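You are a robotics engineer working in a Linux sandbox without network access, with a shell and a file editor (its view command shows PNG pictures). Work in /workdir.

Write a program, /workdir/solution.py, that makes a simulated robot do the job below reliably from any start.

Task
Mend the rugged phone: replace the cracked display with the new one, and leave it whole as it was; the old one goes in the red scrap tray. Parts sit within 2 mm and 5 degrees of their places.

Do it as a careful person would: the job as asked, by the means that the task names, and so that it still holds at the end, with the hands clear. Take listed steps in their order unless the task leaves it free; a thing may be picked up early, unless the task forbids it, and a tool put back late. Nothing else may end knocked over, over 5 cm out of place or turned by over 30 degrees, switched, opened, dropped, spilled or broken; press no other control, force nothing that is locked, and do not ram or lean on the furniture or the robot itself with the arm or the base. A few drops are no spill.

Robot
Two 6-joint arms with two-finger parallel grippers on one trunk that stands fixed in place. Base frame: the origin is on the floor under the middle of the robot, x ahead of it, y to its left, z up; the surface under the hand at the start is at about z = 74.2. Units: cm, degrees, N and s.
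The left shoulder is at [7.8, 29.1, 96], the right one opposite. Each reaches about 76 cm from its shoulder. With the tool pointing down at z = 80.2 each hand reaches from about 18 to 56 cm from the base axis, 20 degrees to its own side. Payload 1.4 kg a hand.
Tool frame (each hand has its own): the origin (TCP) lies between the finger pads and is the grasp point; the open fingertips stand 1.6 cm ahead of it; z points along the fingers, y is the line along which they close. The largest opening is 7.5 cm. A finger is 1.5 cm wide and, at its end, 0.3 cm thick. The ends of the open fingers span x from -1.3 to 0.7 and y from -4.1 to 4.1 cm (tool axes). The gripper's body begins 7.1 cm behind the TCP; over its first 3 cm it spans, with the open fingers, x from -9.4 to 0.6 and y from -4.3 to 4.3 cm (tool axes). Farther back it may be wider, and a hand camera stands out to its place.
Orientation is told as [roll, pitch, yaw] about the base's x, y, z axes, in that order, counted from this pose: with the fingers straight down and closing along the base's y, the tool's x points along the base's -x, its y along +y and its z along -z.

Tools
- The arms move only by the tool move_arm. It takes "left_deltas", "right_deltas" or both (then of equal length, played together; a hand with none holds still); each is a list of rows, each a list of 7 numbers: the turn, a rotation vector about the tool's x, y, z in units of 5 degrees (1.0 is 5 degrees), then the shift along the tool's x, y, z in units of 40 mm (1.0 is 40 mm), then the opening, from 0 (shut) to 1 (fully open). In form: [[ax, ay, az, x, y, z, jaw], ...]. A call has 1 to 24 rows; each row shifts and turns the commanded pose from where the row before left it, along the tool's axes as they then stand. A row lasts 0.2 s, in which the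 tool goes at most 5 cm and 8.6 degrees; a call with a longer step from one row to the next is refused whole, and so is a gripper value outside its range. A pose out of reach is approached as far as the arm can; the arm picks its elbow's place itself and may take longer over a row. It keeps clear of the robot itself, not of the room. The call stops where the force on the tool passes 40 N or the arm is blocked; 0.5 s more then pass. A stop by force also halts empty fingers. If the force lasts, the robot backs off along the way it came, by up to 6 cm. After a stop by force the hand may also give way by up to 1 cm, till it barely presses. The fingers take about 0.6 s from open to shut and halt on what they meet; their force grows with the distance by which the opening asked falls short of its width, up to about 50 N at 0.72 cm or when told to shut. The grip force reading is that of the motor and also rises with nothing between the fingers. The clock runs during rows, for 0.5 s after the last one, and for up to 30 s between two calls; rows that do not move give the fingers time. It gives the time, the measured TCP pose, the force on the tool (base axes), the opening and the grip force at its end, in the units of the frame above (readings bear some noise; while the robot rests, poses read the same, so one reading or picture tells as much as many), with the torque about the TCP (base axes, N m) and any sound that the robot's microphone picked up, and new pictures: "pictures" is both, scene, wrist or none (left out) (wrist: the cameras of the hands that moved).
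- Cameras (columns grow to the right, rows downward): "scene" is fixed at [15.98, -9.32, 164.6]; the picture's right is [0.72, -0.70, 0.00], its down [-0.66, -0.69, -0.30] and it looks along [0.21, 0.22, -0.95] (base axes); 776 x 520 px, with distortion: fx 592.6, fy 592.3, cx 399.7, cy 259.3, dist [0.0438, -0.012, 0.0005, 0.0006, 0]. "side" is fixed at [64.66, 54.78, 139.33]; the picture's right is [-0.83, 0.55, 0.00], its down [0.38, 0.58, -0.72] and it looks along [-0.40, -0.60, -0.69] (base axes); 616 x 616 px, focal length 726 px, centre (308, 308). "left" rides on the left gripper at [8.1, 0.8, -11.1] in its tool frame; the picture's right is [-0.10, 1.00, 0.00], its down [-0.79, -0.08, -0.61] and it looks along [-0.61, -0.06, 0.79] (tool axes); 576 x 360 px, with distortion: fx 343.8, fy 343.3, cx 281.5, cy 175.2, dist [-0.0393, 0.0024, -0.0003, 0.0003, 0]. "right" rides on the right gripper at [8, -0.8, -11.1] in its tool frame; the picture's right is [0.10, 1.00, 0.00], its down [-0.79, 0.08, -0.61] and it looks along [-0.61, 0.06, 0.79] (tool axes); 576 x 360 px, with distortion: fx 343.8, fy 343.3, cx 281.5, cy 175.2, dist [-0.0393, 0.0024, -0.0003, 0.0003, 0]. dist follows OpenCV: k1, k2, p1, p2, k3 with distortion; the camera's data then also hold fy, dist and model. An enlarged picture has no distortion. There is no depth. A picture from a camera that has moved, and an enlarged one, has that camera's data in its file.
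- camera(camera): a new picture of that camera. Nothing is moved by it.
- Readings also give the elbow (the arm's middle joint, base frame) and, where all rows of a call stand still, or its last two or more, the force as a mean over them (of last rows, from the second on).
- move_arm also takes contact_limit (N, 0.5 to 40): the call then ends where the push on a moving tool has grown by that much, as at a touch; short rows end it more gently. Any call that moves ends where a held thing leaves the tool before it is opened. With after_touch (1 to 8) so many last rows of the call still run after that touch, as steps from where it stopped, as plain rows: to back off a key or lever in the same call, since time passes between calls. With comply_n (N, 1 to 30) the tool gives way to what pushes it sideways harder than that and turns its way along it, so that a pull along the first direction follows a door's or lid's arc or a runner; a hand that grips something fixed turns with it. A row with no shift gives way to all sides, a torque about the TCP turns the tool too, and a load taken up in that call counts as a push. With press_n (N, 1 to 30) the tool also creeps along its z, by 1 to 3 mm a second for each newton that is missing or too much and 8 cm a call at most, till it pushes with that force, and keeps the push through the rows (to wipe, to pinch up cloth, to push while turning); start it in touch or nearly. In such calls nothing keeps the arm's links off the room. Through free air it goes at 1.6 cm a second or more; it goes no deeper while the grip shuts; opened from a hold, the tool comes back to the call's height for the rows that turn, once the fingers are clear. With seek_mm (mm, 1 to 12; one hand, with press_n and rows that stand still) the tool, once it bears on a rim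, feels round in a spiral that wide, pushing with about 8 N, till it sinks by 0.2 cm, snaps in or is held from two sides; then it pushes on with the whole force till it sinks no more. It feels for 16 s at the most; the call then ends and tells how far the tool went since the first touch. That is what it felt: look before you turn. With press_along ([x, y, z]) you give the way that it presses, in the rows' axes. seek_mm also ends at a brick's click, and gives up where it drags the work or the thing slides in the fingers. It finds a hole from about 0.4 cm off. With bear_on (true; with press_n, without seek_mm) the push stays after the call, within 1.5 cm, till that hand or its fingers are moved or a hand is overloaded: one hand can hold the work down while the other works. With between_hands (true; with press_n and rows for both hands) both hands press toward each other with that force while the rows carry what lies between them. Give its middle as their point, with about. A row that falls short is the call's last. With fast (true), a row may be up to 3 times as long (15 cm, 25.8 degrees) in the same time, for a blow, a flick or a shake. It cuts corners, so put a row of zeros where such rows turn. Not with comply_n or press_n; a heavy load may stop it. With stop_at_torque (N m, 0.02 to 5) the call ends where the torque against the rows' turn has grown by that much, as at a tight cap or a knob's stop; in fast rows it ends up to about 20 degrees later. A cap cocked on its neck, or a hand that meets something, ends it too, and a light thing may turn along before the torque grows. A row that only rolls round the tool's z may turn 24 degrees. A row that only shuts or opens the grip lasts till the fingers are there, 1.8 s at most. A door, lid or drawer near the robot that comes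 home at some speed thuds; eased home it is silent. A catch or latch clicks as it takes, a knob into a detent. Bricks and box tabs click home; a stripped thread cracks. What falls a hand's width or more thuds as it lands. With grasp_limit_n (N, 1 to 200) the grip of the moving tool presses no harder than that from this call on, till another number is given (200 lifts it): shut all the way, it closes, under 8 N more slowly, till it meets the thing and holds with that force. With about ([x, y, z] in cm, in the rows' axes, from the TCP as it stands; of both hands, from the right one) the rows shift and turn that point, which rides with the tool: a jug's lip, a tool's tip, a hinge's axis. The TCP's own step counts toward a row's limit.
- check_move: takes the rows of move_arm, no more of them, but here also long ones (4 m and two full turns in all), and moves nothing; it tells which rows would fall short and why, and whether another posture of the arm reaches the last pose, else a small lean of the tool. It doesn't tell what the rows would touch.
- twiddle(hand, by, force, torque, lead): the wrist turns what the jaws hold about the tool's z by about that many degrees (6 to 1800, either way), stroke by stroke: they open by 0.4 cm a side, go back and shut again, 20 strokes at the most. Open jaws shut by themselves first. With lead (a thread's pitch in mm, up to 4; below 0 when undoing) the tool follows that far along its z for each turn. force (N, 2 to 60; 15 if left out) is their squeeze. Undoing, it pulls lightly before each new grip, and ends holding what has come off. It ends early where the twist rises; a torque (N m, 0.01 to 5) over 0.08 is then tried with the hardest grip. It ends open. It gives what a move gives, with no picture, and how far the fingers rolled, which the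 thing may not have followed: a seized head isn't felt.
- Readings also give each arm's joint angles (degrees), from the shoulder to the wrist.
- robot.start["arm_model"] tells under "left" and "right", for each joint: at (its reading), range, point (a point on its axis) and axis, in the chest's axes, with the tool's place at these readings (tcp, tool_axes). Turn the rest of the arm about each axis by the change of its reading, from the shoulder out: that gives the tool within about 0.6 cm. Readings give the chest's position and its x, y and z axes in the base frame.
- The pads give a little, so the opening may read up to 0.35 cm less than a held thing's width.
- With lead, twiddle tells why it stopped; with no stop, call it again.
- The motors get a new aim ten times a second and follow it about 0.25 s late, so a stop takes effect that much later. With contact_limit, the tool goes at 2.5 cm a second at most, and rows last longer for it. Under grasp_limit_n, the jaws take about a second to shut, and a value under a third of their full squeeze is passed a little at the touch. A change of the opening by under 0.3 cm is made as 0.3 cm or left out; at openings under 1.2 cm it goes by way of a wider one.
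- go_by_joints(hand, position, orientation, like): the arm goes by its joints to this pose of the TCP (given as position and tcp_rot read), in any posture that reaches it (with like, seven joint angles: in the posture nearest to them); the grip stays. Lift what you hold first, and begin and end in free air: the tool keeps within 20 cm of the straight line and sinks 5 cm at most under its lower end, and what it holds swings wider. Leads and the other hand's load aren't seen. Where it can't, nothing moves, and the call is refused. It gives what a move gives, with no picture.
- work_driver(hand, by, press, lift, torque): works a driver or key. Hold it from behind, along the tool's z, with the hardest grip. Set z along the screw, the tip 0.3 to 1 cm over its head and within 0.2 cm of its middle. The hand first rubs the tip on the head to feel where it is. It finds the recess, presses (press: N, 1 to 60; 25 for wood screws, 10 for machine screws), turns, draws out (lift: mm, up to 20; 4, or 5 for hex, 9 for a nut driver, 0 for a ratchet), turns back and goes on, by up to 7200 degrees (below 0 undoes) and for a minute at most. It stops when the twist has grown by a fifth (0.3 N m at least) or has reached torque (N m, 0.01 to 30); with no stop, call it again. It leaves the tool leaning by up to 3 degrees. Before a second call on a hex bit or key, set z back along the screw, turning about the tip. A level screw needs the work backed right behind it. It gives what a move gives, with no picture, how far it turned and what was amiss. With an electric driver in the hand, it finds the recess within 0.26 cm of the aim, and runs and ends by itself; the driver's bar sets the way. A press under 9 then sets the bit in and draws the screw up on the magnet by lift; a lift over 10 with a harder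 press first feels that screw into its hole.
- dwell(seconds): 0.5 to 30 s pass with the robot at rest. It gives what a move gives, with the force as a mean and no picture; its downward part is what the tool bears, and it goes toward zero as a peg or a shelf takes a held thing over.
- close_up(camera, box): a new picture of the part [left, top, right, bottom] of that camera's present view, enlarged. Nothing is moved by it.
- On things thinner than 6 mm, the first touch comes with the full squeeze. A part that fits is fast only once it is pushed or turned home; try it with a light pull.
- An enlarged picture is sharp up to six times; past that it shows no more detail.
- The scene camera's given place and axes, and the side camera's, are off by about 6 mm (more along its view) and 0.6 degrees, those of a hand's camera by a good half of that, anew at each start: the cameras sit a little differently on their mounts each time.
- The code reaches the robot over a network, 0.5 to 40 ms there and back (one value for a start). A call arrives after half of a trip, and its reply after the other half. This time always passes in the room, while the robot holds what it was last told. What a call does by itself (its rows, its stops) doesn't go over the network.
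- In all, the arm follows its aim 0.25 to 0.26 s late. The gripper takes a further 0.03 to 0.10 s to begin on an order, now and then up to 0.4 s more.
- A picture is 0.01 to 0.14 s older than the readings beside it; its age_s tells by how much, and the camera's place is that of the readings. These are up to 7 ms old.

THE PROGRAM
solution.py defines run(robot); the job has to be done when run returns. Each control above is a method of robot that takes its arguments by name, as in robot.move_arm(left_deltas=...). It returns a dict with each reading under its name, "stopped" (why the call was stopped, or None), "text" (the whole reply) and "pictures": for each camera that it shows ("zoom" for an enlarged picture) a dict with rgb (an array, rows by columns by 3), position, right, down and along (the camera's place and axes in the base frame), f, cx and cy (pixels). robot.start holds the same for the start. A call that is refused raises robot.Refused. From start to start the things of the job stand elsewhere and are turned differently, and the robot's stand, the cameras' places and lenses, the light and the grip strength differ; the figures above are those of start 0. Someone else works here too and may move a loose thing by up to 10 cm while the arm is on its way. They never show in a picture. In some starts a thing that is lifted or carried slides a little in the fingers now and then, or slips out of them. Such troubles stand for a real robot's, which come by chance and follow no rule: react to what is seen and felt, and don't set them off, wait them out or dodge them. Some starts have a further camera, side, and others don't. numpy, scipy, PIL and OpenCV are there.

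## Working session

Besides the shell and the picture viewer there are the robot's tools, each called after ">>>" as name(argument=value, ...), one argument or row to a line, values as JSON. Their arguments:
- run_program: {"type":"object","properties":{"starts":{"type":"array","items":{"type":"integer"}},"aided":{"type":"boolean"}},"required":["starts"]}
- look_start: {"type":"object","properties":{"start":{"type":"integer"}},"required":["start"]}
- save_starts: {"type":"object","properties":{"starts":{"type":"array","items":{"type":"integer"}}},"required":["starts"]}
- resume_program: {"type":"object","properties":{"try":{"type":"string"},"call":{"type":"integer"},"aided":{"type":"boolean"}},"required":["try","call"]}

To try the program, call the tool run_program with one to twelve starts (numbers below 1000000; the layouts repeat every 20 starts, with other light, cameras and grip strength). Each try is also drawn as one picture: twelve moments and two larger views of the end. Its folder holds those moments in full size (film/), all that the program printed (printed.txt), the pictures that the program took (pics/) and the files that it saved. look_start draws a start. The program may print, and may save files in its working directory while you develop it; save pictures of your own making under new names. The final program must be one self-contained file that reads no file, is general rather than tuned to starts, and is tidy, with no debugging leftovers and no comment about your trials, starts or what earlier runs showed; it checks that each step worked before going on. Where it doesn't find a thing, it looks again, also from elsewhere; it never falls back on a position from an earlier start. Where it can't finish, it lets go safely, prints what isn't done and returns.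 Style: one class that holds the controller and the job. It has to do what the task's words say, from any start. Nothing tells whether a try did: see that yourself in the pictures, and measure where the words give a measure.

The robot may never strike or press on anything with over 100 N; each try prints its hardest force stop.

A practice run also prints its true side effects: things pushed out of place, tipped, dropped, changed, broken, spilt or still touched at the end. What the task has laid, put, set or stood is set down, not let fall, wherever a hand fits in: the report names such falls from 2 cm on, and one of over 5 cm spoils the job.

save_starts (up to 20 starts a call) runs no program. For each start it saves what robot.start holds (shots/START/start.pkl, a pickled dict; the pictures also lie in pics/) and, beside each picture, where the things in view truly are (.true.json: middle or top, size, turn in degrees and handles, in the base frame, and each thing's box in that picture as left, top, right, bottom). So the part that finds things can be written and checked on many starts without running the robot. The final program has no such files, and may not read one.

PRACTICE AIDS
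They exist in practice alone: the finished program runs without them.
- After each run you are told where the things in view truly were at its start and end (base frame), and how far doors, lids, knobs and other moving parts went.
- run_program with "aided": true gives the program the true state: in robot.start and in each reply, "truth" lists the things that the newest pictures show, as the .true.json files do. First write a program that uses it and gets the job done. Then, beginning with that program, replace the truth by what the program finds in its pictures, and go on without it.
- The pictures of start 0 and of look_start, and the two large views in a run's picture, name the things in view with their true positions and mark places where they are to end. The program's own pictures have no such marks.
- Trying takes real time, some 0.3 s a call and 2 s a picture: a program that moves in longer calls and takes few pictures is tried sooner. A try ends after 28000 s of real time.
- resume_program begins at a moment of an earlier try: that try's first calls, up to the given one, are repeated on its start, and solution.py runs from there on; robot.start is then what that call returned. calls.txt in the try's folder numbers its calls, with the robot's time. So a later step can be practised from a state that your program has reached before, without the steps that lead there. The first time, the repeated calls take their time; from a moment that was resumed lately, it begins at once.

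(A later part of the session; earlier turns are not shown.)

```bash
cd /workdir; cat dev/p1.py
```

```text
"""Replace the cracked display of a rugged phone.

The left hand takes the phone apart and builds it up again. The right hand holds the phone down
while the snap fits are pulled off, and lays the old display in the scrap tray. Every grasp and
every fit is steered by matching the parts' edges in the hand camera's pictures.
Units are cm, degrees and N. A pose is a 4 x 4 matrix.
"""
import itertools
import re

import cv2
import numpy as np
from scipy.ndimage import maximum_filter1d
from scipy.optimize import differential_evolution, linprog
from scipy.spatial import ConvexHull
from scipy.spatial.transform import Rotation


# ---------------------------------------------------------------- geometry

DOWN = np.diag([-1., 1., -1.])      # the tool's axes with the fingers straight down


def pose(place=(0, 0, 0), axes=None):
    T = np.eye(4)
    T[:3, 3] = place
    if axes is not None:
        T[:3, :3] = axes
    return T


def turn(x=0., y=0., z=0.):
    return Rotation.from_euler('xyz', [x, y, z], degrees=True).as_matrix()


def rise(height):
    return pose([0, 0, height])


def inv(T):
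    return pose(-T[:3, :3].T @ T[:3, 3], T[:3, :3].T)


def apply(T, points):
    return np.asarray(points) @ T[:3, :3].T + T[:3, 3]


def twist(v):
    return pose(v[:3], Rotation.from_rotvec(v[3:], degrees=True).as_matrix())


def gap(A, B):
    """The shift and the rotation vector that lead from pose B to pose A."""
    turned = Rotation.from_matrix(A[:3, :3] @ B[:3, :3].T).as_rotvec(degrees=True)
    return np.r_[A[:3, 3] - B[:3, 3], turned]


def stepped(T, v):
    return pose(T[:3, 3] + v[:3], twist(v)[:3, :3] @ T[:3, :3])


def between(A, B, step, angle):
    """Evenly spaced poses from just after A up to B."""
    v = gap(B, A)
    count = max(1, int(np.ceil(max(np.linalg.norm(v[:3]) / step, np.linalg.norm(v[3:]) / angle))))
    return [stepped(A, v * (i + 1) / count) for i in range(count)]


def heading(T):
    return np.degrees(np.arctan2(-T[0, 1], T[1, 1]))


def flat(x, y, z, yaw):
    return pose([x, y, z], turn(z=yaw))


def corners(x, y, z):
    return np.array(list(itertools.product(x, y, z)), float)


def sphere(count):
    """Directions spread evenly over a sphere, and the six along the axes."""
    z, angle = np.linspace(-1, 1, count), np.arange(count) * np.pi * (3 - 5 ** .5)
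    return np.r_[np.c_[np.sqrt(1 - z ** 2) * np.cos(angle), np.sqrt(1 - z ** 2) * np.sin(angle), z], np.eye(3), -np.eye(3)]


DIRECTIONS = sphere(1500).astype(np.float32)


def extents(T, pieces):
    """Where each convex piece begins and ends along each of the directions."""
    along = [apply(T, piece).astype(np.float32) @ DIRECTIONS.T for piece in pieces]
    return np.array([(a.min(0), a.max(0)) for a in along])


def clearance(these, those):
    """The narrowest gap between two sets of pieces, given by their extents."""
    return (those[:, None, 0] - these[None, :, 1]).max(2).min()


# ---------------------------------------------------------------- the arms

JOINTS = [0, 1, 3, 4, 5, 6]                         # the six joints among the seven readings
STIFFNESS = np.array([80., 80, 80, 10, 10, 10])     # N m per radian
BACKLASH = np.array([.1, 0, 0, .07, .09, .12])      # degrees by which a link trails its motor
FRICTION = [[.46, 1.3, .85, .66, .66, .6],          # degrees by which a joint trails, going up
            [.46, 1.9, 1.1, .68, .72, .62]]         # and going down


def arm_model(start, hand):
    model = start['arm_model'][hand]
    chest = pose(start['chest position'], np.array(start['chest axes']).T)
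    axis = np.array(model['axis'])[JOINTS] @ chest[:3, :3].T
    tool = pose(model['tcp'], Rotation.from_matrix(np.array(model['tool_axes']).T).as_matrix())
    return dict(at=np.array(model['at'])[JOINTS], range=np.array(model['range'])[JOINTS],
                point=apply(chest, np.array(model['point'])[JOINTS]),
                axis=axis / np.linalg.norm(axis, axis=1)[:, None], tool=chest @ tool)


def chain(arm, q):
    """The tool's pose, and a point on each joint's axis and its direction."""
    turns = Rotation.from_rotvec(arm['axis'] * (q - arm['at'])[:, None], degrees=True).as_matrix()
    T, points, axes = np.eye(4), [], []
    for point, axis, R in zip(arm['point'], arm['axis'], turns):
        points.append(apply(T, point))
        axes.append(T[:3, :3] @ axis)
        T = T @ pose(point - R @ point, R)
    return T @ arm['tool'], np.array(points), np.array(axes)


def forward(arm, q):
    return chain(arm, q)[0]


def jacobian(arm, q):
    T, points, axes = chain(arm, q)
    return np.vstack([np.radians(np.cross(axes, T[:3, 3] - points)).T, axes.T])


def inverse(arm, T, q):
    """Joint angles near q that give the pose T, or None."""
    q = np.array(q, float)
    for _ in range(25):
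        error = gap(T, forward(arm, q))
        if np.abs(error).max() < 1e-3:
            return q
        J = jacobian(arm, q)
        step = np.linalg.solve(J.T @ J + 1e-5 * np.eye(6), J.T @ error)
        q += step * min(1, 25 / np.abs(step).max())
        q[2] = max(q[2], 15)
    return None


def posture(arm, T):
    """The elbow-up joint angles that give the pose T, or None if a joint would be near its end."""
    wrist = apply(T, [-4.4, 0, -16.6]) - arm['point'][0]
    swing = -np.degrees(np.arctan2(wrist[1], wrist[0]))
    q = inverse(arm, T, [swing, 40, 85, 45, 90, 0])
    if q is None:
        return None
    q[5] = (q[5] + 180) % 360 - 180
    inside = (q > arm['range'][:, 0] + 5) & (q < arm['range'][:, 1] - 5)
    return q if inside.all() and q[2] > 35 else None


def pushing(arm, q, force):
    """The commanded pose that makes the soft joints, standing at q, push with this force."""
    torque = np.degrees(jacobian(arm, q)[:3].T @ force) / 100
    return forward(arm, q + np.degrees(torque / STIFFNESS))


# ---------------------------------------------------------------- what the things look like

# Colour, and how much darker and brighter than that it may appear next to its neighbours.
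MATERIALS = dict(
    mat=((118, 138, 120), .7, 1.05), blue=((38, 61, 102), .65, 1.2), yellow=((148, 151, 44), .55, 1.1),
    orange=((203, 97, 28), .4, 1.1), grey=((88, 90, 88), .55, 1.4), black=((22, 22, 22), .5, 1.5),
    glass=((16, 16, 16), .4, 14), metal=((130, 132, 130), .45, 1.8), deck=((95, 96, 94), .8, 1.3),
    cell=((52, 52, 52), .8, 1.15), board=((30, 88, 48), .7, 1.2), red=((150, 52, 48), .5, 1.3),
    finger=((42, 42, 42), .6, 1.2), shade=((118, 138, 120), .35, 1.2), worktop=((125, 130, 131), .7, 1.1))
NAMES = list(MATERIALS)
MAT, SHADE, METAL, BLACK, GLASS, FINGER = map(NAMES.index, ('mat', 'shade', 'metal', 'black', 'glass', 'finger'))


def tones(rgb):
    """Brightness, red against green and yellow against blue, on a log scale."""
    r, g, b = np.moveaxis(np.log(np.asarray(rgb, np.float32) + 14), -1, 0)
    return np.stack([(r + g + b) / 5, r - g, (r + g) / 2 - b], -1)


TONE = tones([colour for colour, _, _ in MATERIALS.values()])
BRIGHTNESS = tones([[np.multiply(colour, k) for k in span] for colour, *span in MATERIALS.values()])[..., 0]


def block(material, x, y, z, radius=0., edges=True, step=.22):
    """An upright block with rounded corners: its bounding planes and points along its edges."""
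    middle = np.array([np.mean(x), np.mean(y), np.mean(z)])
    core = np.array([np.ptp(x), np.ptp(y), np.ptp(z)]) / 2 - [radius, radius, 0]
    around = np.arange(16) * np.pi / 8
    normals = np.r_[np.c_[np.cos(around), np.sin(around), 0 * around], [[0, 0, 1], [0, 0, -1]]]
    offsets = normals @ middle + np.abs(normals) @ core + radius * (normals[:, 2] == 0)
    points, tangents = [], []
    for k in range(4 if edges else 0):
        out = turn(z=90 * k)[:, 0].round()
        along = np.array([-out[1], out[0], 0])
        depth, half = abs(out @ core), abs(along @ core)
        count = int(2 * half / step)
        rim = [(out * (depth + radius) + along * half * (2 * (i + .5) / count - 1), out) for i in range(count)]
        count = int(np.ceil(2.4 * radius / step))
        for angle in (np.arange(count) + .5) / max(count, 1) * np.pi / 2:
            normal = out * np.cos(angle) + along * np.sin(angle)
            rim.append((out * depth + along * half + normal * radius, normal))
        for (point, normal), level in itertools.product(rim, (core[2], -core[2])[:1 + (core[2] > .03)]):
            points.append(middle + point + [0, 0, level])
            tangents.append([-normal[1], normal[0], 0])
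    return dict(material=NAMES.index(material), normals=normals, offsets=offsets, corners=corners(x, y, z),
                points=np.reshape(points, (-1, 3)), tangents=np.reshape(tangents, (-1, 3)))


def lump(material, points):
    """A convex body that hides what lies behind it."""
    planes = np.resize(np.unique(ConvexHull(points).equations.round(5), axis=0), (18, 4))
    return dict(material=NAMES.index(material), normals=planes[:, :3], offsets=-planes[:, 3], corners=points,
                points=np.zeros((0, 3)), tangents=np.zeros((0, 3)))


def span(half):
    return -half, half


def fixture_shape():
    shape = [block('blue', span(9.18), span(4.535), (0, .83), .79),
             block('black', span(5.2), span(1.9), (.83, 1.4), edges=False),
             lump('yellow', [[x, y, z] for x, y in ((7.5, -1.1), (7.5, 1.1), (8.9, 0)) for z in (.7, .85)])]
    for a, b in itertools.product((1, -1), repeat=2):
        shape += [block('black', (a * 5.75, a * 7.73), (b * 2.955, b * 3.38), (.83, 1.81)),
                  block('black', (a * 7.29, a * 7.73), (b * 1.18, b * 3.38), (.83, 1.81)),
                  block('metal', (a * 8.29, a * 8.89), (b * 3.645, b * 4.245), (.88, .92), .3, step=.15)]
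    return shape


def body_shape():
    shape = [block('black', span(7.2), span(2.845), (1.39, 2.42), .5),
             block('deck', span(7.2), span(2.845), (2.42, 2.43), .5),
             block('cell', (-4.5, 1.38), span(2.), (2.43, 2.44), .3),
             block('board', (2.08, 4.59), span(2.), (2.43, 2.44), .2),
             block('orange', (5.21, 5.62), span(1.72), (2.43, 2.44))]
    for a in (1, -1):
        shape += [block('black', (a * 5.69, a * 6.555), span(2.4), (2.43, 2.55)),
                  block('black', span(4.98), (a * 2.52, a * 2.665), (2.43, 2.56))]
        shape += [block('metal', (a * 5.85, a * 6.15), (b * 1.45, b * 1.75), (2.55, 2.86), .15, edges=False)
                  for b in (1, -1)]
    return shape


def display_shape(dark=0):
    """Its polished sides may mirror something dark, up to so far from its middle."""
    shape = [block('metal', span(5.19), span(2.475), (0, .45), .3, edges=False),
             block('glass', span(5.19), span(2.48), (.45, .47), .3),
             block('orange', (5, 5.65), span(1.72), (0, .08)),
             block('metal', (-5.65, -5), span(1.72), (0, .08))]
    return shape + [block('glass', span(dark), span(2.48), (0, .45), .1, edges=dark > 5)] * bool(dark)


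def bracket_shape(mirrored, holes):
    """Its polished sides mirror what lies beside it."""
    shape = [block('metal', span(.517), span(2.185), (0 if mirrored == 'metal' else .37, .39), step=.15),
             block('metal', span(.515), span(2.18), (0, .37), edges=False),
             block(mirrored, span(.517), span(1.72 if mirrored == 'orange' else 2.185), (0, .37), edges=False)]
    return shape + [block(holes, span(.205), (b * 1.385, b * 1.795), (.39, .4), .205, step=.12) for b in (1, -1)]


def bezel_shape():
    shape = []
    for a in (1, -1):
        shape += [block('yellow', span(6.7), (a * 2.29, a * 3.005), (.66, .68)),
                  block('yellow', span(6.7), (a * 2.72, a * 3.005), (0, .66)),
                  block('yellow', (a * 4.98, a * 6.7), span(2.5), (.66, .68)),
                  block('yellow', (a * 6.2, a * 7.2), span(3.005), (0, .68), .5),
                  block('black', (a * 5.36, a * 5.52), span(.8), (.68, .7), edges=False)]
    return shape


def bumper_shape(material, end):
    return [block(material, span(.835), span(3.275), (.98, 1.33), .18),
            block(material, (end * .6, end * .86), span(3.065), (0, .98))] + [
        block(material, (-end * .85, end * .86), (b * 3.065, b * 3.305), (0, .98)) for b in (1, -1)]


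def tray_shape():
    shape = [block('red', span(8.), span(5.5), (0, .4), .9)]
    for a in (1, -1):
        shape += [block('red', span(7.4), (a * 5.2, a * 5.5), (.4, 2.4)),
                  block('red', (a * 7.7, a * 8.), span(4.9), (.4, 2.4))]
    return shape


def rest_shape():
    return [block('black', span(3.4), span(2.), (0, 1.1), edges=False)]


def worktop_shape():
    """The bare bench on either side of the mat."""
    return [block('worktop', span(40), (side * 31, side * 70), (-2, -1), edges=False) for side in (1, -1)]


def hand_pieces(hand, opening, margin=0.):
    """The corners of the convex pieces of a hand: fingers from the tips up, body, wrist and camera."""
    levels = [(1.6 + margin, -.45, .3), (.2, -1.75, .65), (-2, -3.7, 1.6), (-5.2, -6.2, 2.6), (-6.2, -9.4, 3.5),
              (-7.3, -9.4, 3.5)]
    pieces = [np.array([[x, side * y, z] for z, back, thick in pair for x in (back - margin, .65 + margin)
                        for y in (opening / 2 - margin, opening / 2 + thick + margin)])
              for pair in zip(levels, levels[1:]) for side in (1, -1)]
    side = 1 if hand == 'left' else -1
    camera = pose([8.1, .8 * side, -11.1], turn(y=-37.6))
    return pieces + [corners((-9.4 - margin, .65 + margin), span(4.3 + margin), (-10.1, -7.1 + margin)),
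                     corners((-7.4, -1.4), span(3), (-22, -10)),
                     apply(camera, corners(span(1.3), span(1.3), (-2.6, -.4)))]


def hand_shape(hand, opening, margin):
    return [lump('finger', piece) for piece in hand_pieces(hand, opening, margin)]


def finger_outline(opening):
    """Points along the fingers' outline as the hand camera sees it, and their tangents."""
    lines = [((-1.711, .006, .2), (-.504, .016, 1.618), 8), ((-.504, .016, 1.618), (.6, .016, 1.608), 8),
             ((.62, .14, 1.6), (.62, .22, 1.6), 4), ((.65, .271, 1.55), (.65, .55, 0), 12)]
    points, tangents = [], []
    for side, (a, b, count) in itertools.product((1, -1), lines):
        a, b = (np.add(end, [0, opening / 2, 0]) * [1, side, 1] for end in (a, b))
        points += list(np.linspace(a + .12 * (b - a), b - .12 * (b - a), count))
        tangents += [(a - b) * side] * count
    return np.array(points), np.array(tangents)


# ---------------------------------------------------------------- matching edges in a picture

def make_view(picture):
    """A picture without distortion, with its camera's data."""
    rgb, f = picture['rgb'], picture['f']
    centre = np.array([picture['cx'], picture['cy']]) - .5
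    if 'dist' in picture:
        lens = [np.array([[f, 0, centre[0]], [0, fy, centre[1]], [0, 0, 1]]) for fy in (picture['fy'], f)]
        rgb = cv2.undistort(rgb, lens[0], np.array(picture['dist']), None, lens[1])
    axes = Rotation.from_matrix(np.c_[picture['right'], picture['down'], picture['along']]).as_matrix()
< truncated lines 347-348 >
...     pose=pose(picture['position'], axes))


def pixels(view, points):
    return points[..., :2] / np.maximum(points[..., 2:], 1e-3) * view['f'] + view['centre']


def read_at(image, uv):
    uv = uv.astype(np.float32)
    return cv2.remap(image, uv[..., 0], uv[..., 1], cv2.INTER_LINEAR, borderMode=cv2.BORDER_REPLICATE)


def placed(scene, name):
    """The pose of a node of a scene in the frame of the scene's root."""
    return placed(scene, scene[name]['on']) @ scene[name]['pose'] if name in scene else np.eye(4)


def cast(view, scene, uv):
    """The depth and the material of what each pixel shows; the mat where it shows nothing else."""
    depth, material = np.full(len(uv), 1e3), np.zeros(len(uv), int)
    for name in [name for name, node in scene.items() if node.get('shape')]:
        T = placed(scene, name)
        outline = pixels(view, apply(T, np.concatenate([solid['corners'] for solid in scene[name]['shape']])))
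        near = np.flatnonzero(((uv > outline.min(0)) & (uv < outline.max(0))).all(1))
        rays = np.c_[(uv[near] - view['centre']) / view['f'], np.ones(len(near))].astype(np.float32)
        for solid in scene[name]['shape'] if len(near) else ():
            normals = solid['normals'] @ T[:3, :3].T
            slope = normals.astype(np.float32) @ rays.T + 1e-9
            reach = (solid['offsets'] + normals @ T[:3, 3]).astype(np.float32)[:, None] / slope
            enter, leave = np.where(slope < 0, reach, -1e3).max(0), np.where(slope > 0, reach, 1e3).min(0)
            hit = (0 < enter) & (enter < leave) & (enter < depth[near] - 1e-3)
            depth[near[hit]], material[near[hit]] = enter[hit], solid['material']
    return depth, material


def project_edges(view, T, points, tangents):
    uv = pixels(view, apply(T, points))
    along = pixels(view, apply(T, points + .01 * tangents)) - uv
    along /= np.linalg.norm(along, axis=1)[:, None] + 1e-9
    return dict(points=points, at=apply(T, points), uv=uv, normal=np.c_[-along[:, 1], along[:, 0]],
                lengthwise=np.abs(tangents[:, 0]) > np.abs(tangents[:, 1]))


def chosen(samples, keep):
    return {key: value[keep] for key, value in samples.items()}


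def visible_edges(view, scene, names, beyond=-5):
    """The points on these things' edges that show as a border between two materials,
    in the picture or so many pixels beyond it."""
    found = []
    for name in names:
        points, tangents = (np.concatenate([solid[key] for solid in scene[name]['shape']])
                            for key in ('points', 'tangents'))
        found.append(dict(project_edges(view, placed(scene, name), points, tangents),
                          name=np.full(len(points), name)))
    S = {key: np.concatenate([part[key] for part in found]) for key in found[0]}
    S = chosen(S, (S['at'][:, 2] > 1) & (S['uv'] > -beyond).all(1) & (S['uv'] < view['size'] + beyond).all(1))
    beside = S['uv'] + np.array([-3.5, -1, 1, 3.5])[:, None, None] * S['normal']
    depth, material = (a.reshape(4, -1) for a in cast(view, scene, beside.reshape(-1, 2)))
    S['a'], S['b'] = material[1], material[2]
    behind = (depth - S['at'][:, 2]) / (.08 + 4 * S['at'][:, 2] / view['f'])
    in_front = (np.abs(behind[1:3]) < 1).any(0) & (behind > -3).all(0)
    border = (material[0] == S['a']) & (S['a'] != S['b']) & (S['b'] == material[3])
    dark = np.isin(material, (BLACK, GLASS)).all(0)
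    return chosen(S, in_front & border & ~dark & (material != FINGER).all(0))


def by_tint(S):
    """The samples between metal and mat, which differ in tint but not reliably in brightness."""
    return ((np.minimum(S['a'], S['b']) == MAT) & (np.maximum(S['a'], S['b']) == METAL))[:, None, None]


def likeness(S, change):
    """How much each change of tone looks like the border between its sample's two materials."""
    a, b = S['a'][:, None], S['b'][:, None]
    change = np.where(by_tint(S), change * [0, 2, 1], change)
    expected = np.broadcast_to(TONE[b] - TONE[a], change.shape).copy()
    size = np.clip(np.linalg.norm(expected, axis=-1), .25, .6)
    expected[..., 0] = np.clip(change[..., 0], BRIGHTNESS[b, 0] - BRIGHTNESS[a, 1], BRIGHTNESS[b, 1] - BRIGHTNESS[a, 0])
    along = (change * expected).sum(-1) / (np.linalg.norm(expected, axis=-1) + 1e-3)
    cosine = along / (np.linalg.norm(change, axis=-1) + .01)
    return np.sqrt(np.clip(along / size, 0, 1.3)) * np.clip(cosine, 0, 1) ** 3


def find_edges(view, S, reach):
    """Search across each sample for its border; gives where it is and how good it looks."""
    if not len(S['uv']):
        return S['uv'], np.zeros(0)
    steps = np.arange(-reach - 4, reach + 4.01, .5)
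    line = S['uv'][:, None] + steps[:, None] * S['normal'][:, None]
    profile = sum(read_at(view['rgb'], line + k * S['normal'][:, None, ::-1] * [1, -1]) for k in (-1.5, 0, 1.5)) / 3
    tone = tones(profile)
    score = likeness(S, tone[:, 12:-4] - tone[:, 4:-12])
    best = (score * (1 - .35 * (steps[8:-8] / reach) ** 2)).argmax(1)
    rows = np.arange(len(best))
    quality = score[rows, best]
    profile = np.where(by_tint(S), 100 * tone * [0, 1, 0], profile)
    for _ in range(2):
        window = profile[rows[:, None], best[:, None] + np.arange(2, 15)]
        before, after = window[:, :2].mean(1, keepdims=True), window[:, -2:].mean(1, keepdims=True)
        share = ((window - before) * (after - before)).sum(2) / (((after - before) ** 2).sum(2) + 1e-3)
        offset = steps[best + 8] + (.5 - np.clip(share[:, 1:-1], -.2, 1.2)).sum(1) / 2
        best = np.clip(np.round((offset + reach) * 2).astype(int), 0, score.shape[1] - 1)
    return S['uv'] + offset[:, None] * S['normal'], quality


def find_shifts(view, S, axes, reach, scale=3):
    """The few shifts along the first two of these axes, up to reach, under which the samples match best.
    Lengthwise and crosswise edges count alike, however many there are of each."""
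    if not len(S['uv']):
        return []
    small = cv2.resize(view['rgb'], None, fx=1 / scale, fy=1 / scale, interpolation=cv2.INTER_AREA)
    small = cv2.GaussianBlur(tones(small), (0, 0), .7)
    step = max(scale * np.median(S['at'][:, 2]) / view['f'], reach / 30)
    grid = np.arange(-(reach // step), reach // step + 1) * step
    shifts = np.stack(np.meshgrid(grid, grid), -1).reshape(-1, 2) @ axes[:, :2].T
    groups = [np.flatnonzero(S['lengthwise'] == kind) for kind in (False, True)]
    S = chosen(S, np.concatenate([rows[::len(rows) // 80 + 1] for rows in groups]))
    uv = pixels(view, S['at'][:, None] + shifts)
    sides = [read_at(small, (uv + k * S['normal'][:, None] + .5) / scale - .5) for k in (-4, 4)]
    inside = ((uv > 0) & (uv < view['size'])).all(-1)
    score = np.where(inside, likeness(S, sides[1] - sides[0]), .2).mean(0)
    distance = np.linalg.norm(shifts, axis=1)
    score *= 1 - .15 * (distance / reach) ** 2
    best = []
    for _ in range(3):
        best.append(shifts[score.argmax()])
        score[np.linalg.norm(shifts - best[-1], axis=1) < 4 * step] = 0
    return best


def adjust(view, scene, priors, S, seen, quality, tolerance):
    """Move the scene's free nodes so that the samples fall on the borders seen; gives the misses."""
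    def carried_by(name, node):
        return name == node or name in scene and carried_by(scene[name]['on'], node)

    groups = {name: S['name'] == name for name in set(S['name'])}
    for _ in range(5):
        points = np.zeros_like(S['points'])
        for name, rows in groups.items():
            points[rows] = apply(placed(scene, name), S['points'][rows])
        miss = ((pixels(view, points) - seen) * S['normal']).sum(1)
        depth = points[:, 2:]
        slope = np.c_[S['normal'], -(S['normal'] * points[:, :2] / depth).sum(1)] * view['f'] / depth
        columns, drift = [], []
        for node, (start, spread) in priors.items():
            T = placed(scene, node)
            rows = np.isin(S['name'], [name for name in groups if carried_by(name, node)])
            lever = np.radians(np.cross(points - T[:3, 3], slope))
            columns.append(np.c_[slope @ T[:3, :3], lever @ T[:3, :3]] * rows[:, None])
            drift.append(gap(inv(start) @ scene[node]['pose'], np.eye(4)))
        J = np.hstack(columns)
        firmness = 1 / np.concatenate([spread for _, spread in priors.values()]) ** 2
        weight = (quality > .4) * quality / (1 + (miss / tolerance) ** 2) ** 2 / (1.5 * tolerance) ** 2
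        step = -np.linalg.solve(J.T @ (J * weight[:, None]) + np.diag(firmness),
                                J.T @ (weight * miss) + firmness * np.concatenate(drift))
        for node, v in zip(priors, step.reshape(-1, 6)):
            scene[node]['pose'] = scene[node]['pose'] @ twist(v)
    return miss


def track(view, scene, names, spreads, search=0):
    """Fit the nodes named in spreads, each within its six spreads, to the edges of the named things, which
    may be as far off as search. Gives the share of the edges that match, lengthwise and crosswise alike."""
    def restore(poses):
        for node in priors:
            scene[node]['pose'] = poses[node]

    def fit(start, shift, reaches):
        restore(start)
        if shift is not None:
            S = visible_edges(view, scene, names, 40 * search)
            adjust(view, scene, priors, S, pixels(view, S['at'] + shift), np.ones(len(S['uv'])), 8.)
        for reach in reaches:
            S = visible_edges(view, scene, names)
            seen, quality = find_edges(view, S, reach)
            miss = adjust(view, scene, priors, S, seen, quality, max(1., reach / 3))
        good = (quality > .4) & (np.abs(miss) < 1.3)
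        overall = good.sum() / max(len(good), 30)
        shares = [(good[kind].sum() + 6 * overall) / (kind.sum() + 6) for kind in (S['lengthwise'], ~S['lengthwise'])]
        return np.mean(shares), {node: scene[node]['pose'] for node in priors}

    def shifts(poses, reach):
        restore(poses)
        S = visible_edges(view, scene, names, 40 * search)
        planes = [np.eye(3)] * (reach > 2) + [placed(scene, names[0])[:3, :3]]
        return [(poses, shift, (12, 7, 4, 3)) for axes in planes for shift in find_shifts(view, S, axes, reach)]

    def beginnings():
        if search:
            yield from shifts(first, search)
        else:
            yield from ((first, None, reaches) for reaches in ((6, 4, 3), (12, 7, 4, 3)))
        yield from shifts(best[1], max(search, .6))

    priors = {node: (scene[node]['pose'], np.array(spread, float)) for node, spread in spreads.items()}
    first = {node: scene[node]['pose'] for node in priors}
    best = (0, first)
    for beginning in beginnings():
        best = max(best, fit(*beginning), key=lambda result: result[0])
        if best[0] > .88:
            break
    restore(best[1])
    return best[0]


# ---------------------------------------------------------------- the bench from above

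BENCH = 74.2                # the height of the mat
CELL = .2
GRID = np.stack(np.meshgrid(np.arange(12, 68, CELL), np.arange(-44, 62, CELL), indexing='ij'), -1)


def grown(mask, by):
    return cv2.dilate(mask.astype(np.uint8), np.ones((2 * round(by / CELL) + 1,) * 2)) > 0


def overhead(view, scene, height):
    """The tones of a picture on a level plane of the bench, relative to the mat's, and the materials
    that the scene would show there. What is out of the picture counts as hidden by a finger."""
    uv = pixels(view, apply(placed(scene, 'bench'), np.dstack([GRID, np.full(GRID.shape[:2], height)])))
    inside = ((uv > 3) & (uv < view['size'] - 4)).all(-1)
    known = np.full(inside.shape, FINGER)
    known[inside] = cast(view, scene, uv[inside])[1]
    known[grown(known == FINGER, .6)] = FINGER
    rgb = read_at(cv2.GaussianBlur(view['rgb'], (0, 0), .8), uv)
    tint = tones(rgb)[..., 1:]
    greenish = (known == MAT) & (np.linalg.norm(tint - TONE[MAT, 1:], axis=-1) < .2) & (rgb[..., 1] > 50)
    if greenish.sum() < 1000:
        return tones(rgb), np.full(inside.shape, FINGER)
    mat = greenish & (tint[..., 0] <= np.percentile(tint[greenish, 0], 20))
    for _ in range(3):
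        mat = greenish & (np.linalg.norm(tint - np.median(tint[mat], axis=0), axis=-1) < .07)
    return tones(rgb * np.array(MATERIALS['mat'][0]) / np.median(rgb[mat], axis=0)), known


def resemblance(tone, material):
    """How much each tone looks like a material, from 0 to 1."""
    tint = TONE[material, 1:]
    off_tint = np.linalg.norm(tone[..., 1:] - tint, axis=-1) / (.07 + .3 * max(0, np.linalg.norm(tint) - .2))
    off_light = (tone[..., 0] - np.clip(tone[..., 0], *BRIGHTNESS[material])) / .2
    return np.exp(-(off_tint ** 2 + off_light ** 2) / 2)


def from_above(things, radius):
    """The materials that these things show from above, ringed by mat; -1 elsewhere."""
    steps = np.arange(-round(radius / CELL), round(radius / CELL) + 1)
    uv = np.stack(np.meshgrid(steps, -steps, indexing='ij'), -1).reshape(-1, 2)
    scene = dict(things, bench=dict(on='camera', pose=pose([0, 0, 200], np.diag([1., -1, -1]))))
    depth, material = (a.reshape(len(steps), -1) for a in cast(dict(f=200 / CELL, centre=0), scene, uv))
    away = cv2.distanceTransform((depth >= 1e3).astype(np.uint8), cv2.DIST_L2, 3) * CELL
    return np.where((away == 0) | (away > .5) & (away < 1.5), material, -1).astype(np.float32)


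def best_places(template, tone, known):
    """The few places and headings, best first, at which the bench looks like the template
    rather than like what is known to be there, and like what is known all around."""
    expected = np.max([grown(known == m, .2) * resemblance(tone, {MAT: SHADE, GLASS: BLACK}.get(m, m))
                       for m in np.unique(known)], axis=0)
    materials = [m for m in np.unique(template).astype(int) if m >= 0 and (template == m).sum() > 20]
    looks = {m: expected if m == MAT else resemblance(tone, m) * (1 - .8 * expected) for m in materials}
    looks = {m: np.where(known == FINGER, .3, look).astype(np.float32) for m, look in looks.items()}
    weight = {m: np.sqrt((template == m).sum()) for m in materials if m != MAT}
    middle, yaws, scores = (len(template) - 1) / 2, np.arange(-90, 90, 7.5), []
    for yaw in yaws:
        turned = cv2.warpAffine(template, cv2.getRotationMatrix2D((middle, middle), yaw, 1), template.shape,
                                flags=cv2.INTER_NEAREST, borderValue=-1)
        mean = {m: cv2.filter2D(looks[m], -1, (turned == m) / np.float32((turned == m).sum()),
                                borderType=cv2.BORDER_CONSTANT) for m in materials}
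        scores.append(mean[MAT] ** 2 * sum(mean[m] * weight[m] for m in weight) / sum(weight.values()))
    best, score = np.argmax(scores, 0), np.max(scores, 0)
    found = []
    while score.max() > .12 and len(found) < 4:
        cell = np.unravel_index(score.argmax(), score.shape)
        found.append((*GRID[cell], yaws[best[cell]]))
        score[np.linalg.norm(GRID - GRID[cell], axis=-1) < 1 + middle * CELL / 4] = 0
    return found
```

```bash
cd /workdir; sed -n 1,430p dev/p2.py
```

```text
# ---------------------------------------------------------------- the parts and how they are handled

CLOSE_VIEW, LONG_VIEW = [130, 0, 430, 190], [85, 0, 475, 244]       # boxes in a hand camera's picture

# size: half length, half width and height.
# opening, tips, along: the fingers open so wide and take the part with their tips so high above its foot,
#     so far from its middle. pull_at, drag_at: where else they may take or touch it.
# entry, lead: how high above its seat it first meets the phone, and how far beyond it to aim. play: the x, y, z and heading within which it sits.
# perch: how far beside its seat it can be rested, and at what height. mark: the place that the camera tells best.
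# looks: its shapes, of which aloft and seated name the ones over and on the phone. sway: how far off it may lie there.
BUMPER = dict(size=(.86, 3.3, 1.35), opening=7.5, tips=.45, along=0, pull_at=(0,), view=CLOSE_VIEW,
              entry=1., play=(.25, .2, .3, 3))
BEZEL = dict(size=(7.2, 3., .7), opening=7.3, tips=.12, along=-4, pull_at=(6, -6), drag_at=-6, view=LONG_VIEW,
             entry=.5, play=(.2, .14, .35, 1.2))
BRACKET = dict(size=(.52, 2.2, .4), opening=5.7, tips=.16, view=CLOSE_VIEW, entry=.3, play=(.17, .12, .21, 2.5),
               lead=.04, perch=(.43, .33), aloft=1, sway=(.2, .1, .2, .3, .3, 1),
               looks=[bracket_shape('mat', 'mat'), bracket_shape('metal', 'cell'), bracket_shape('orange', 'cell')])
DISPLAY = dict(size=(5.65, 2.5, .5), opening=6.3, tips=.28, along=-3, view=LONG_VIEW, entry=.12,
               play=(.062, .07, .065, .8), lead=.06, perch=(.4, .13), mark=-4.5, aloft=1, seated=1, sway=(.1, .1, .005, .05, .05, 1),
               looks=[display_shape(), display_shape(4.95), display_shape(5.195)], seat=pose([-.01, 0, 2.43]))

# In the order in which they come off.
PARTS = {
    'grey bumper': dict(BUMPER, looks=[bumper_shape('grey', -1)], seat=pose([-6.65, 0, 2.25])),
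    'orange bumper': dict(BUMPER, looks=[bumper_shape('orange', 1)], seat=pose([6.65, 0, 2.25])),
    'bezel': dict(BEZEL, looks=[bezel_shape()], seat=pose([-.02, 0, 2.41])),
    'near bracket': dict(BRACKET, seat=pose([-6.01, 0, 2.53]), along=-.3, seated=1),
    'far bracket': dict(BRACKET, seat=pose([5.97, 0, 2.53]), along=.25, seated=2),
    'cracked display': dict(DISPLAY, tips=.25),
    'new display': DISPLAY}
BRACKETS = ('far bracket', 'near bracket')
SNAP_FITS = ('bezel', 'orange bumper', 'grey bumper')
THINGS = dict(PARTS, fixture=dict(looks=[fixture_shape()], size=(9.2, 4.55, 1.8)),
              body=dict(looks=[body_shape()], size=(7.2, 2.85, 2.9)),
              tray=dict(looks=[tray_shape()], size=(8, 5.5, 2.4)),
              rest=dict(looks=[rest_shape()], size=(3.4, 2, 1.1)),
              worktop=dict(looks=[worktop_shape()], size=(0, 0, 0)),
              reserve=dict(looks=[[]], size=(7.6, 5, .01)))      # mat that is kept free for the bezel

HOME = dict(left=pose([27, 42, 94], DOWN), right=pose([27, -36, 94], DOWN))
NO_BIAS = (np.zeros(3), np.eye(3))
SNAP_FORCE, WEIGHT = 7., 2.         # the pull that a snap fit withstands, and the phone's weight
MOST_GIVE, MOST_PUSH = 7.8, 13.     # how far a pushing arm's aim may lie from its tool; what the glass bears
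HOLD_CHOICES = [(-3.5, 3.5), (.3, 1.1), (10, 120), (25, 70)]        # the holding hand's x and y, bearing and tilt
# In the phone's frame: the bench, and the leaflet that leans back behind the phone.
SURROUNDINGS = [corners(span(40), span(60), (-1, 0)),
                np.r_[corners((11, 40), span(60), [0]), corners((19, 40), span(60), [26])]]
ROBOT_BASE = [corners((0, 17), span(45), (76, 86.5))]
FINE, ROUGH = np.array([.05, .05, .2, .7, .7, .4]), np.array([.12, .12, .2, 1, 1, 1])       # tolerances of a pose
STILL = np.full(6, 1e-4)


def grasp_pose(name, lean, along=None):
    """The tool's pose in a part's frame, leaning forward by lean, with the fingers at its two sides."""
    axes = turn(y=-lean) @ DOWN
    tip = np.array([.05 + .01 * lean, 0, 1.6])
    height = PARTS[name]['tips'] + ((np.array([-.5, .62]) - tip[0]) * np.sin(np.radians(lean))).max()
    return pose([PARTS[name]['along'] if along is None else along, 0, height] - axes @ tip, axes)


def mark_of(name):
    """The place on a part that the hand camera tells best."""
    return pose([PARTS[name].get('mark', 0), 0, 0])


def holding_way(body, x, y, bearing, tilt, spin):
    """The poses by which the shut right hand comes in from aside and touches the glass at x, y."""
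    touch = body @ pose([x, y, 2.95], turn(z=bearing) @ turn(y=-tilt) @ turn(z=spin) @ DOWN) @ rise(-1.6)
    return [rise(2.2) @ touch @ rise(-9), rise(2.2) @ touch, touch]


def downward(T):
    """The way in which a slanted hand pushes on the phone: down, and a little along its fingers."""
    return np.r_[.2 * T[:2, 2] / np.linalg.norm(T[:2, 2]), -1]


def holding_force(pull_at, hold_at):
    """The push that keeps the phone from tipping about its other end when a snap fit is pulled off."""
    end = THINGS['body']['size'][0]
    return (SNAP_FORCE * (end + abs(pull_at)) - WEIGHT * end) / (end + hold_at * np.sign(pull_at))


def width_of(name):
    return 2 * PARTS[name]['size'][1]


def pieces_of(name):
    return [solid['corners'] for solid in THINGS[name]['looks'][0]]


def box_of(name):
    length, width, height = THINGS[name]['size']
    return [corners(span(length), span(width), (0, height))]


def underside(pieces, step=.6):
    """Points all over the lower faces of these upright pieces."""
    def spaced(values):
        return np.linspace(values.min(), values.max(), int(np.ptp(values) / step) + 2)

    return np.concatenate([corners(spaced(piece[:, 0]), spaced(piece[:, 1]), [piece[:, 2].min()]) for piece in pieces])


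class Mender:
    """The controller of both arms, what is known of the bench, and the job. Whatever goes wrong
    raises a RuntimeError, after which the hands are brought to safety and the step is tried again."""

    def __init__(self, robot):
        self.robot = robot
        self.reply = robot.start
        self.part = None                                                    # the one that is being worked on
        self.arm = {hand: arm_model(robot.start, hand) for hand in HOME}
        self.aim = {hand: self.reading(hand) for hand in HOME}
        self.jaw = {hand: 1. for hand in HOME}
        self.friction = {hand: np.array(FRICTION) for hand in HOME}
        self.play = {hand: np.zeros(6) for hand in HOME}
        self.bias = {hand: NO_BIAS for hand in HOME}                        # true against read pose
        self.in_camera = {}                                                 # each tool, seen from its camera
        self.things = {}                                                    # name: what it is on, pose, shape
        self.free = np.zeros(GRID.shape[:2], bool)                          # where bare mat was seen
        self.spot = {}                                                      # where each part last lay on the bench
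        self.snapped = set(SNAP_FITS)
        self.astray = set()                                                 # parts that fell or were moved
        self.way_out = []                                                   # of the hand that holds the phone down
        self.felt = False                                                   # whether the held part's height was felt
        self.attempt = 0
        self.misfits = 0                                                    # times that this part did not sit

    # ------------------------------------------------------------ readings and what is where

    def reading(self, hand):
        return pose(self.reply[hand + '_position'], turn(*self.reply[hand + '_tcp_rot']) @ DOWN)

    def opening(self, hand):
        return self.reply[hand + '_gripper_width']

    def joints(self, hand):
        """The joint readings, refined by the finer reading of the tool's place."""
        q = np.array(self.reply[hand + '_joint angles'])[JOINTS]
        weight = np.array([6., 6, 6, 1, 1, 1])
        rows = np.r_[jacobian(self.arm[hand], q) * weight[:, None], np.eye(6)]
        error = np.r_[gap(self.reading(hand), forward(self.arm[hand], q)) * weight, np.zeros(6)]
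        return q + np.linalg.lstsq(rows, error, rcond=None)[0]

    def reckoned(self, hand):
        """The tool's pose by the readings, less the play in the gears."""
        return stepped(self.reading(hand), -jacobian(self.arm[hand], self.joints(hand)) @ self.play[hand])

    def tool(self, hand):
        """Where the tool truly is."""
        shift, twist_axes = self.bias[hand]
        return pose(shift) @ self.reckoned(hand) @ pose(axes=twist_axes)

    def as_read(self, hand, T):
        """What the readings will say when the tool truly is at T."""
        shift, twist_axes = self.bias[hand]
        return pose(-shift) @ T @ pose(axes=twist_axes.T)

    def where(self, name):
        if name in self.things:
            return self.where(self.things[name]['on']) @ self.things[name]['pose']
        return np.eye(4) if name == 'bench' else self.tool(name)

    def put(self, name, on, T):
        """Note that a thing now is at T, on the bench, on another thing or in a hand."""
        shape = THINGS[name]['looks'][THINGS[name].get('seated', 0) if on == 'body' else 0]
        self.things[name] = dict(on=on, pose=inv(self.where(on)) @ T, shape=shape)

    def on(self, base):
        return [name for name, thing in self.things.items() if thing['on'] == base]

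    def seat(self, name):
        return self.where('body') @ PARTS[name]['seat']

    def off_seat(self, name):
        return gap(inv(self.seat(name) @ mark_of(name)) @ self.where(name) @ mark_of(name), np.eye(4))

    def ground(self, points, margin, pieces=box_of, but=None):
        """The height of whatever lies under each point, or within the margin of it."""
        top = np.full(points.shape[:-1], BENCH)
        for name in set(self.things) - {but, *self.on('left'), *self.on('right')}:
            T = self.where(name)
            level = inv(flat(*T[:2, 3], 0, heading(T)))
            plan = apply(level, points)[..., :2]
            for piece in pieces(name):
                piece = apply(level @ T, piece)
                inside = ((plan > piece[:, :2].min(0) - margin) & (plan < piece[:, :2].max(0) + margin)).all(-1)
                top[inside] = np.maximum(top[inside], piece[:, 2].max())
        return top

    def lowered(self, name, T):
        """The pose T, raised or lowered until the part just touches what lies under it."""
        points = apply(T, underside(pieces_of(name), .25))
        return rise((self.ground(points, -.1, pieces_of, name) - points[:, 2]).max()) @ T

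    def resting(self, name):
        """The ways in which a stray part might lie where it is: as low as it can, level, or leaning to a side."""
        T = level = flat(*self.where(name)[:3, 3], heading(self.where(name)))
        points = underside(pieces_of(name), .25)
        for _ in range(4):
            at = apply(T, points)
            plan = np.c_[apply(inv(level), at)[:, :2], np.ones(len(at))]
            least = self.ground(at, -.1, pieces_of, name) - points[:, 2]
            pitch, roll, _ = np.degrees(np.arctan(linprog([0, 0, 1], -plan, -least, bounds=[span(1), span(1), span(1e3)]).x))
            T = level @ pose(axes=turn(roll, -pitch))
        return [self.lowered(name, T) for T in [T] + [level @ pose(axes=turn(roll)) for roll in (0, -28, 28)]]

    # ------------------------------------------------------------ moving

    def rows(self, hand, way):
        rows = []
        for before, T in zip([self.aim[hand]] + way, way):
            v, axes = gap(T, before), before[:3, :3]
            rows.append([*map(float, axes.T @ v[3:] / 5), *map(float, axes.T @ v[:3] / 4), self.jaw[hand]])
        return rows

    def command(self, hand, goals, **options):
        """Send the arm's aim along these poses."""
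        way = [T for before, goal in zip([self.aim[hand]] + goals, goals) for T in between(before, goal, 4.8, 8.3)]
        for first in range(0, len(way), 24):
            stretch = way[first:first + 24]
            self.heed(hand, stretch[-1], self.robot.move_arm(**{hand + '_deltas': self.rows(hand, stretch)}, **options))
            self.verify(hand)

    def heed(self, hand, aim, reply):
        """Take in what a move gave."""
        before = self.joints(hand)
        self.aim[hand], self.reply = aim, reply
        self.play[hand] = np.clip(self.play[hand] + self.joints(hand) - before, -BACKLASH, BACKLASH)
        for sound in re.findall('pop|snap', reply['text'].partition('heard:')[2]):
            self.hear(sound)

    def hear(self, sound):
        """The part that is being worked on is the first to pop off and the last to snap in:
        the others may spring loose with it, and the bezel then takes again under it."""
        others = [name for name in SNAP_FITS if name in self.on('body') and name != self.part]
        if sound == 'pop':
            self.snapped -= set([name for name in [self.part] + others if name in self.snapped][:1])
        elif 'bezel' in others and 'bezel' not in self.snapped:
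            self.snapped.add('bezel')
        elif self.part in SNAP_FITS:
            self.snapped.add(self.part)

    def verify(self, hand):
        if self.reply['stopped'] or 'out of reach' in self.reply['text']:
            trouble = self.reply['stopped'] or f'a pose was out of reach of the {hand} arm'
            for each in HOME:
                self.aim[each] = self.reading(each)
                self.set_aim(each, self.aim[each])
            raise RuntimeError(trouble)
        for name in self.on(hand):
            if self.opening(hand) < width_of(name) - .5:
                raise RuntimeError(f'the {name} slipped out of the fingers')

    def set_aim(self, hand, T):
        """Set the aim outright: rows only add to it, so that it drifts, and a stop leaves it unknown."""
        angles = Rotation.from_matrix(T[:3, :3] @ DOWN).as_euler('xyz', degrees=True)
        try:
            self.heed(hand, T, self.robot.go_by_joints(hand=hand, position=T[:3, 3].tolist(), orientation=angles.tolist(),
                                                       like=self.reply[hand + '_joint angles']))
        except self.robot.Refused:
            rows = self.rows(hand, between(self.aim[hand], T, 4.8, 8.3) + [T])
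            self.heed(hand, T, self.robot.move_arm(**{hand + '_deltas': rows}))

    def leading(self, hand, q, direction):
        """The aim that makes the joints come to q in these directions, or rest there.
        The shoulder's friction grows with the arm's reach."""
        arm = self.arm[hand]
        reach = np.linalg.norm(forward(arm, q)[:2, 3] - arm['point'][0, :2])
        up, down = self.friction[hand] * [1, (reach + 20) / 56, 1, 1, 1, 1]
        return forward(arm, q + np.where(direction > 0, up, np.where(direction < 0, -down, (up - down) / 2)))

    def glide(self, hand, *goals, step=2.):
        """Move in straight lines through these true poses."""
        arm, q = self.arm[hand], self.joints(hand)
        T, way = forward(arm, q), []
        for goal in goals:
            for T in between(T, self.as_read(hand, goal), step, min(3 * step, 7.5)):
                before, q = q, inverse(arm, T, q)
                if q is None or q[2] < 20:
                    raise RuntimeError(f'the {hand} arm cannot reach that far')
                way.append(self.leading(hand, q, (q - before) * (np.abs(q - before) > .03)))
        self.command(hand, way + way[-1:])

    def lift(self, hand, height, step=.6):
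        self.glide(hand, rise(height) @ self.tool(hand), step=step)

    def travel(self, hand, goal):
        """Go to a true pose by a low way on which the fingers and their load clear everything."""
        points, step, room = np.concatenate(hand_pieces(hand, self.opening(hand))[:4]), 3., 1.8
        for name in self.on(hand):
            points, step, room = np.r_[points, apply(self.things[name]['pose'], underside(box_of(name)))], 1.5, 1.
        start = self.tool(hand)
        way = [start] + between(start, goal, step, 2 * step)
        swept = np.array([apply(T, points) for T in way])
        heights = np.array([T[2, 3] for T in way])
        needed = heights + (self.ground(swept, step / 2 + .6) + room - swept[..., 2]).max(1)
        way = [rise(max(0, up)) @ T for up, T in zip(maximum_filter1d(needed, 3) - heights, way)]
        if way[0][2, 3] > start[2, 3] + .3:
            self.glide(hand, way[0], step=1.)
        self.glide(hand, *way[1:], step=1.2 * step)
        if way[-1][2, 3] > goal[2, 3] + .3:
            self.glide(hand, goal, step=1.)
        self.set_aim(hand, self.aim[hand])

    def go_home(self, hand):
        if hand == 'right':
            self.bias[hand] = NO_BIAS
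        if np.linalg.norm(gap(HOME[hand], self.tool(hand))[:3]) > 5:
            self.travel(hand, HOME[hand])

    def slant(self, hand):
        """How the tool moves when the shoulder alone lifts it by 1 cm."""
        column = jacobian(self.arm[hand], self.joints(hand))[:, 1]
        return column / column[2]

    def gauge(self, hand, tolerance):
        """The matrix that weighs a pose's error by these six tolerances. What is off sideways
        counts as it would be once the shoulder had put the height right."""
        matrix = np.eye(6)
        matrix[:, 2] = -self.slant(hand)
        matrix[2, 2] = 1
        return matrix / np.array(tolerance)[:, None]

    def within(self, hand, goal, tolerance):
        return np.abs(self.gauge(hand, tolerance) @ gap(goal, self.tool(hand))).max() < 1

    def nudge(self, hand, goal, tolerance):
        """One small move toward a true pose, by those joints that do more good than their jitter does harm."""
        q, gauge = self.joints(hand), self.gauge(hand, tolerance)
        J = jacobian(self.arm[hand], q)
        effect, error = gauge @ J, gauge @ gap(goal, self.tool(hand))
        jitter = np.c_[np.linalg.solve(J, .04 * np.eye(6)), .09 * np.eye(6)]
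        options = []
        for moved in list(itertools.product((False, True), repeat=6))[1:]:
            change, moved = np.zeros(6), np.array(moved)
            change[moved] = np.linalg.lstsq(effect[:, moved], error, rcond=None)[0]
            cost = ((error - effect @ change) ** 2).sum() + ((effect[:, moved] @ jitter[moved]) ** 2).sum()
            options.append((cost, change))
        change = min(options, key=lambda option: option[0])[1]
        change = .85 * change + (BACKLASH * np.sign(change) - self.play[hand]) * (change != 0)
        self.set_aim(hand, self.leading(hand, q + change, change))
        self.verify(hand)
        made = (self.joints(hand) - q) * np.sign(change)
        short = np.where(made < .4 * np.abs(change), .3, np.clip(np.abs(change) - made, -.4, .3))
        known = self.friction[hand]
        known[(change < 0).astype(int), range(6)] += .2 * short * (change != 0)
        known[:] = np.clip(known, np.multiply(FRICTION, .6), np.multiply(FRICTION, 1.6))

    def settle(self, hand, goal, tolerance, tries=12):
        """Nudge the tool until it is within these six tolerances of a true pose."""
        for _ in range(tries):
            if self.within(hand, goal, tolerance):
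                return
            self.nudge(hand, goal, tolerance)

    def lower(self, hand, height):
        """Sink to this height by the shoulder alone, so that the jitter of the other joints plays no part."""
        q = self.joints(hand)
        change = np.zeros(6)
        change[1] = (height - self.tool(hand)[2, 3]) / jacobian(self.arm[hand], q)[2, 1]
        count = int(abs(change[1]) / .3) + 1
        self.command(hand, [self.leading(hand, q + change * (i + 1) / count, change) for i in range(count)])

    def relax(self, hand):
        self.command(hand, [self.leading(hand, self.joints(hand), np.zeros(6))])

    def grip(self, hand, opening, force=25):
        if force > 25 or abs(opening / 7.5 - self.jaw[hand]) > .01:
            self.jaw[hand] = opening / 7.5
            self.command(hand, [self.aim[hand]] * 3, grasp_limit_n=force)

    # ------------------------------------------------------------ planning

    def posture(self, hand, T):
        return posture(self.arm[hand], self.as_read(hand, T))

    def bend(self, hand, T):
        """The elbow's bend with the tool at T; 0 if that is out of reach, if the robot's base would be
        in the way of the hand camera or of its view, or if the hand would come near the leaflet."""
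        (x, _, z), q = apply(T, [8.1, 0, -11.1]) - self.bias[hand][0], self.posture(hand, T)
        ahead = apply(T, [-9.4, 0, -10])[0] - self.where('fixture')[0, 3]
        return 0 if q is None or x < 20.5 and z < 86.5 or x < 17.8 and z < 95 or ahead > 17.3 else q[2]

    def can_go(self, **ways):
        """Whether the arms can follow these aims."""
        rows = {hand + '_deltas': self.rows(hand, way) for hand, way in ways.items()}
        return 'would fall short' not in self.robot.check_move(**rows)['text']

    def can_reach(self, hand, T):
        """Whether the tool can come down on this true pose, with a little to spare."""
        return self.can_go(**{hand: [self.as_read(hand, pose(shift) @ T) for shift in ([0, 0, 4], [-.3, 0, -.7])]})

    def finger_room(self, name, T):
        """How far the ends of the fingers at T stay above whatever lies beside a part."""
        ends = [hand_pieces('left', opening)[:2] for opening in (width_of(name) + .6, width_of(name) + .1)]
        points = apply(T, np.reshape(ends, (-1, 3)))
        return (points[:, 2] - self.ground(points, 0, pieces_of, name)).min()

    def grasps(self, hand, name, *places, along=None):
        """Grasps with their merits: leaning little, but leaving the elbow well bent with the part at all these places."""
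        pitch = -np.degrees(np.arcsin(places[0][2, 0]))
        options = []
        for lean in range(-20, 31, 5):
            grasp = grasp_pose(name, lean + pitch, along)
            bend = min(self.bend(hand, T @ grasp) for T in places)
            options.append((grasp, max(min(bend, 58) - max(.3 * lean, -lean), 0)))
        return options

    def best_grasp(self, hand, name, *places, along=None):
        return max(self.grasps(hand, name, *places, along=along), key=lambda option: option[1])

    def rooms(self, name, near, margin):
        """Poses on the mat with bare mat around them for a part and the fingers. The nearest come first,
        unless they lie beside the phone or on the displays' ways, where a part that slips would fall on them.
        Then come turned poses, in which the hand fits in nearer the robot, and last where the part lay before."""
        def share_of(mask):
            return cv2.filter2D(mask.astype(float), -1, footprint / footprint.sum())[::3, ::3]

        half = np.array([max(PARTS[name]['size'][0], 1.6), PARTS[name]['opening'] / 2 + .4]) + margin
        phone, points = self.where('fixture'), np.dstack([GRID, np.full(GRID.shape[:2], BENCH)])
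        bare = self.free & (self.ground(points, .6) == BENCH) & (GRID[..., 0] < phone[0, 3] + 10)
        ways, rooms = np.zeros(bare.shape, bool), []
        for end, share in itertools.product(('tray', 'rest'), np.linspace(0, 1, 12)):
            middle = phone[:2, 3] + share * (self.where(end)[:2, 3] - phone[:2, 3])
            ways |= (np.abs(GRID - middle) < ([7, 6] if share else [9, 9.5])).all(-1)
        for yaw in (heading(phone), -60):
            axes = turn(z=yaw)
```

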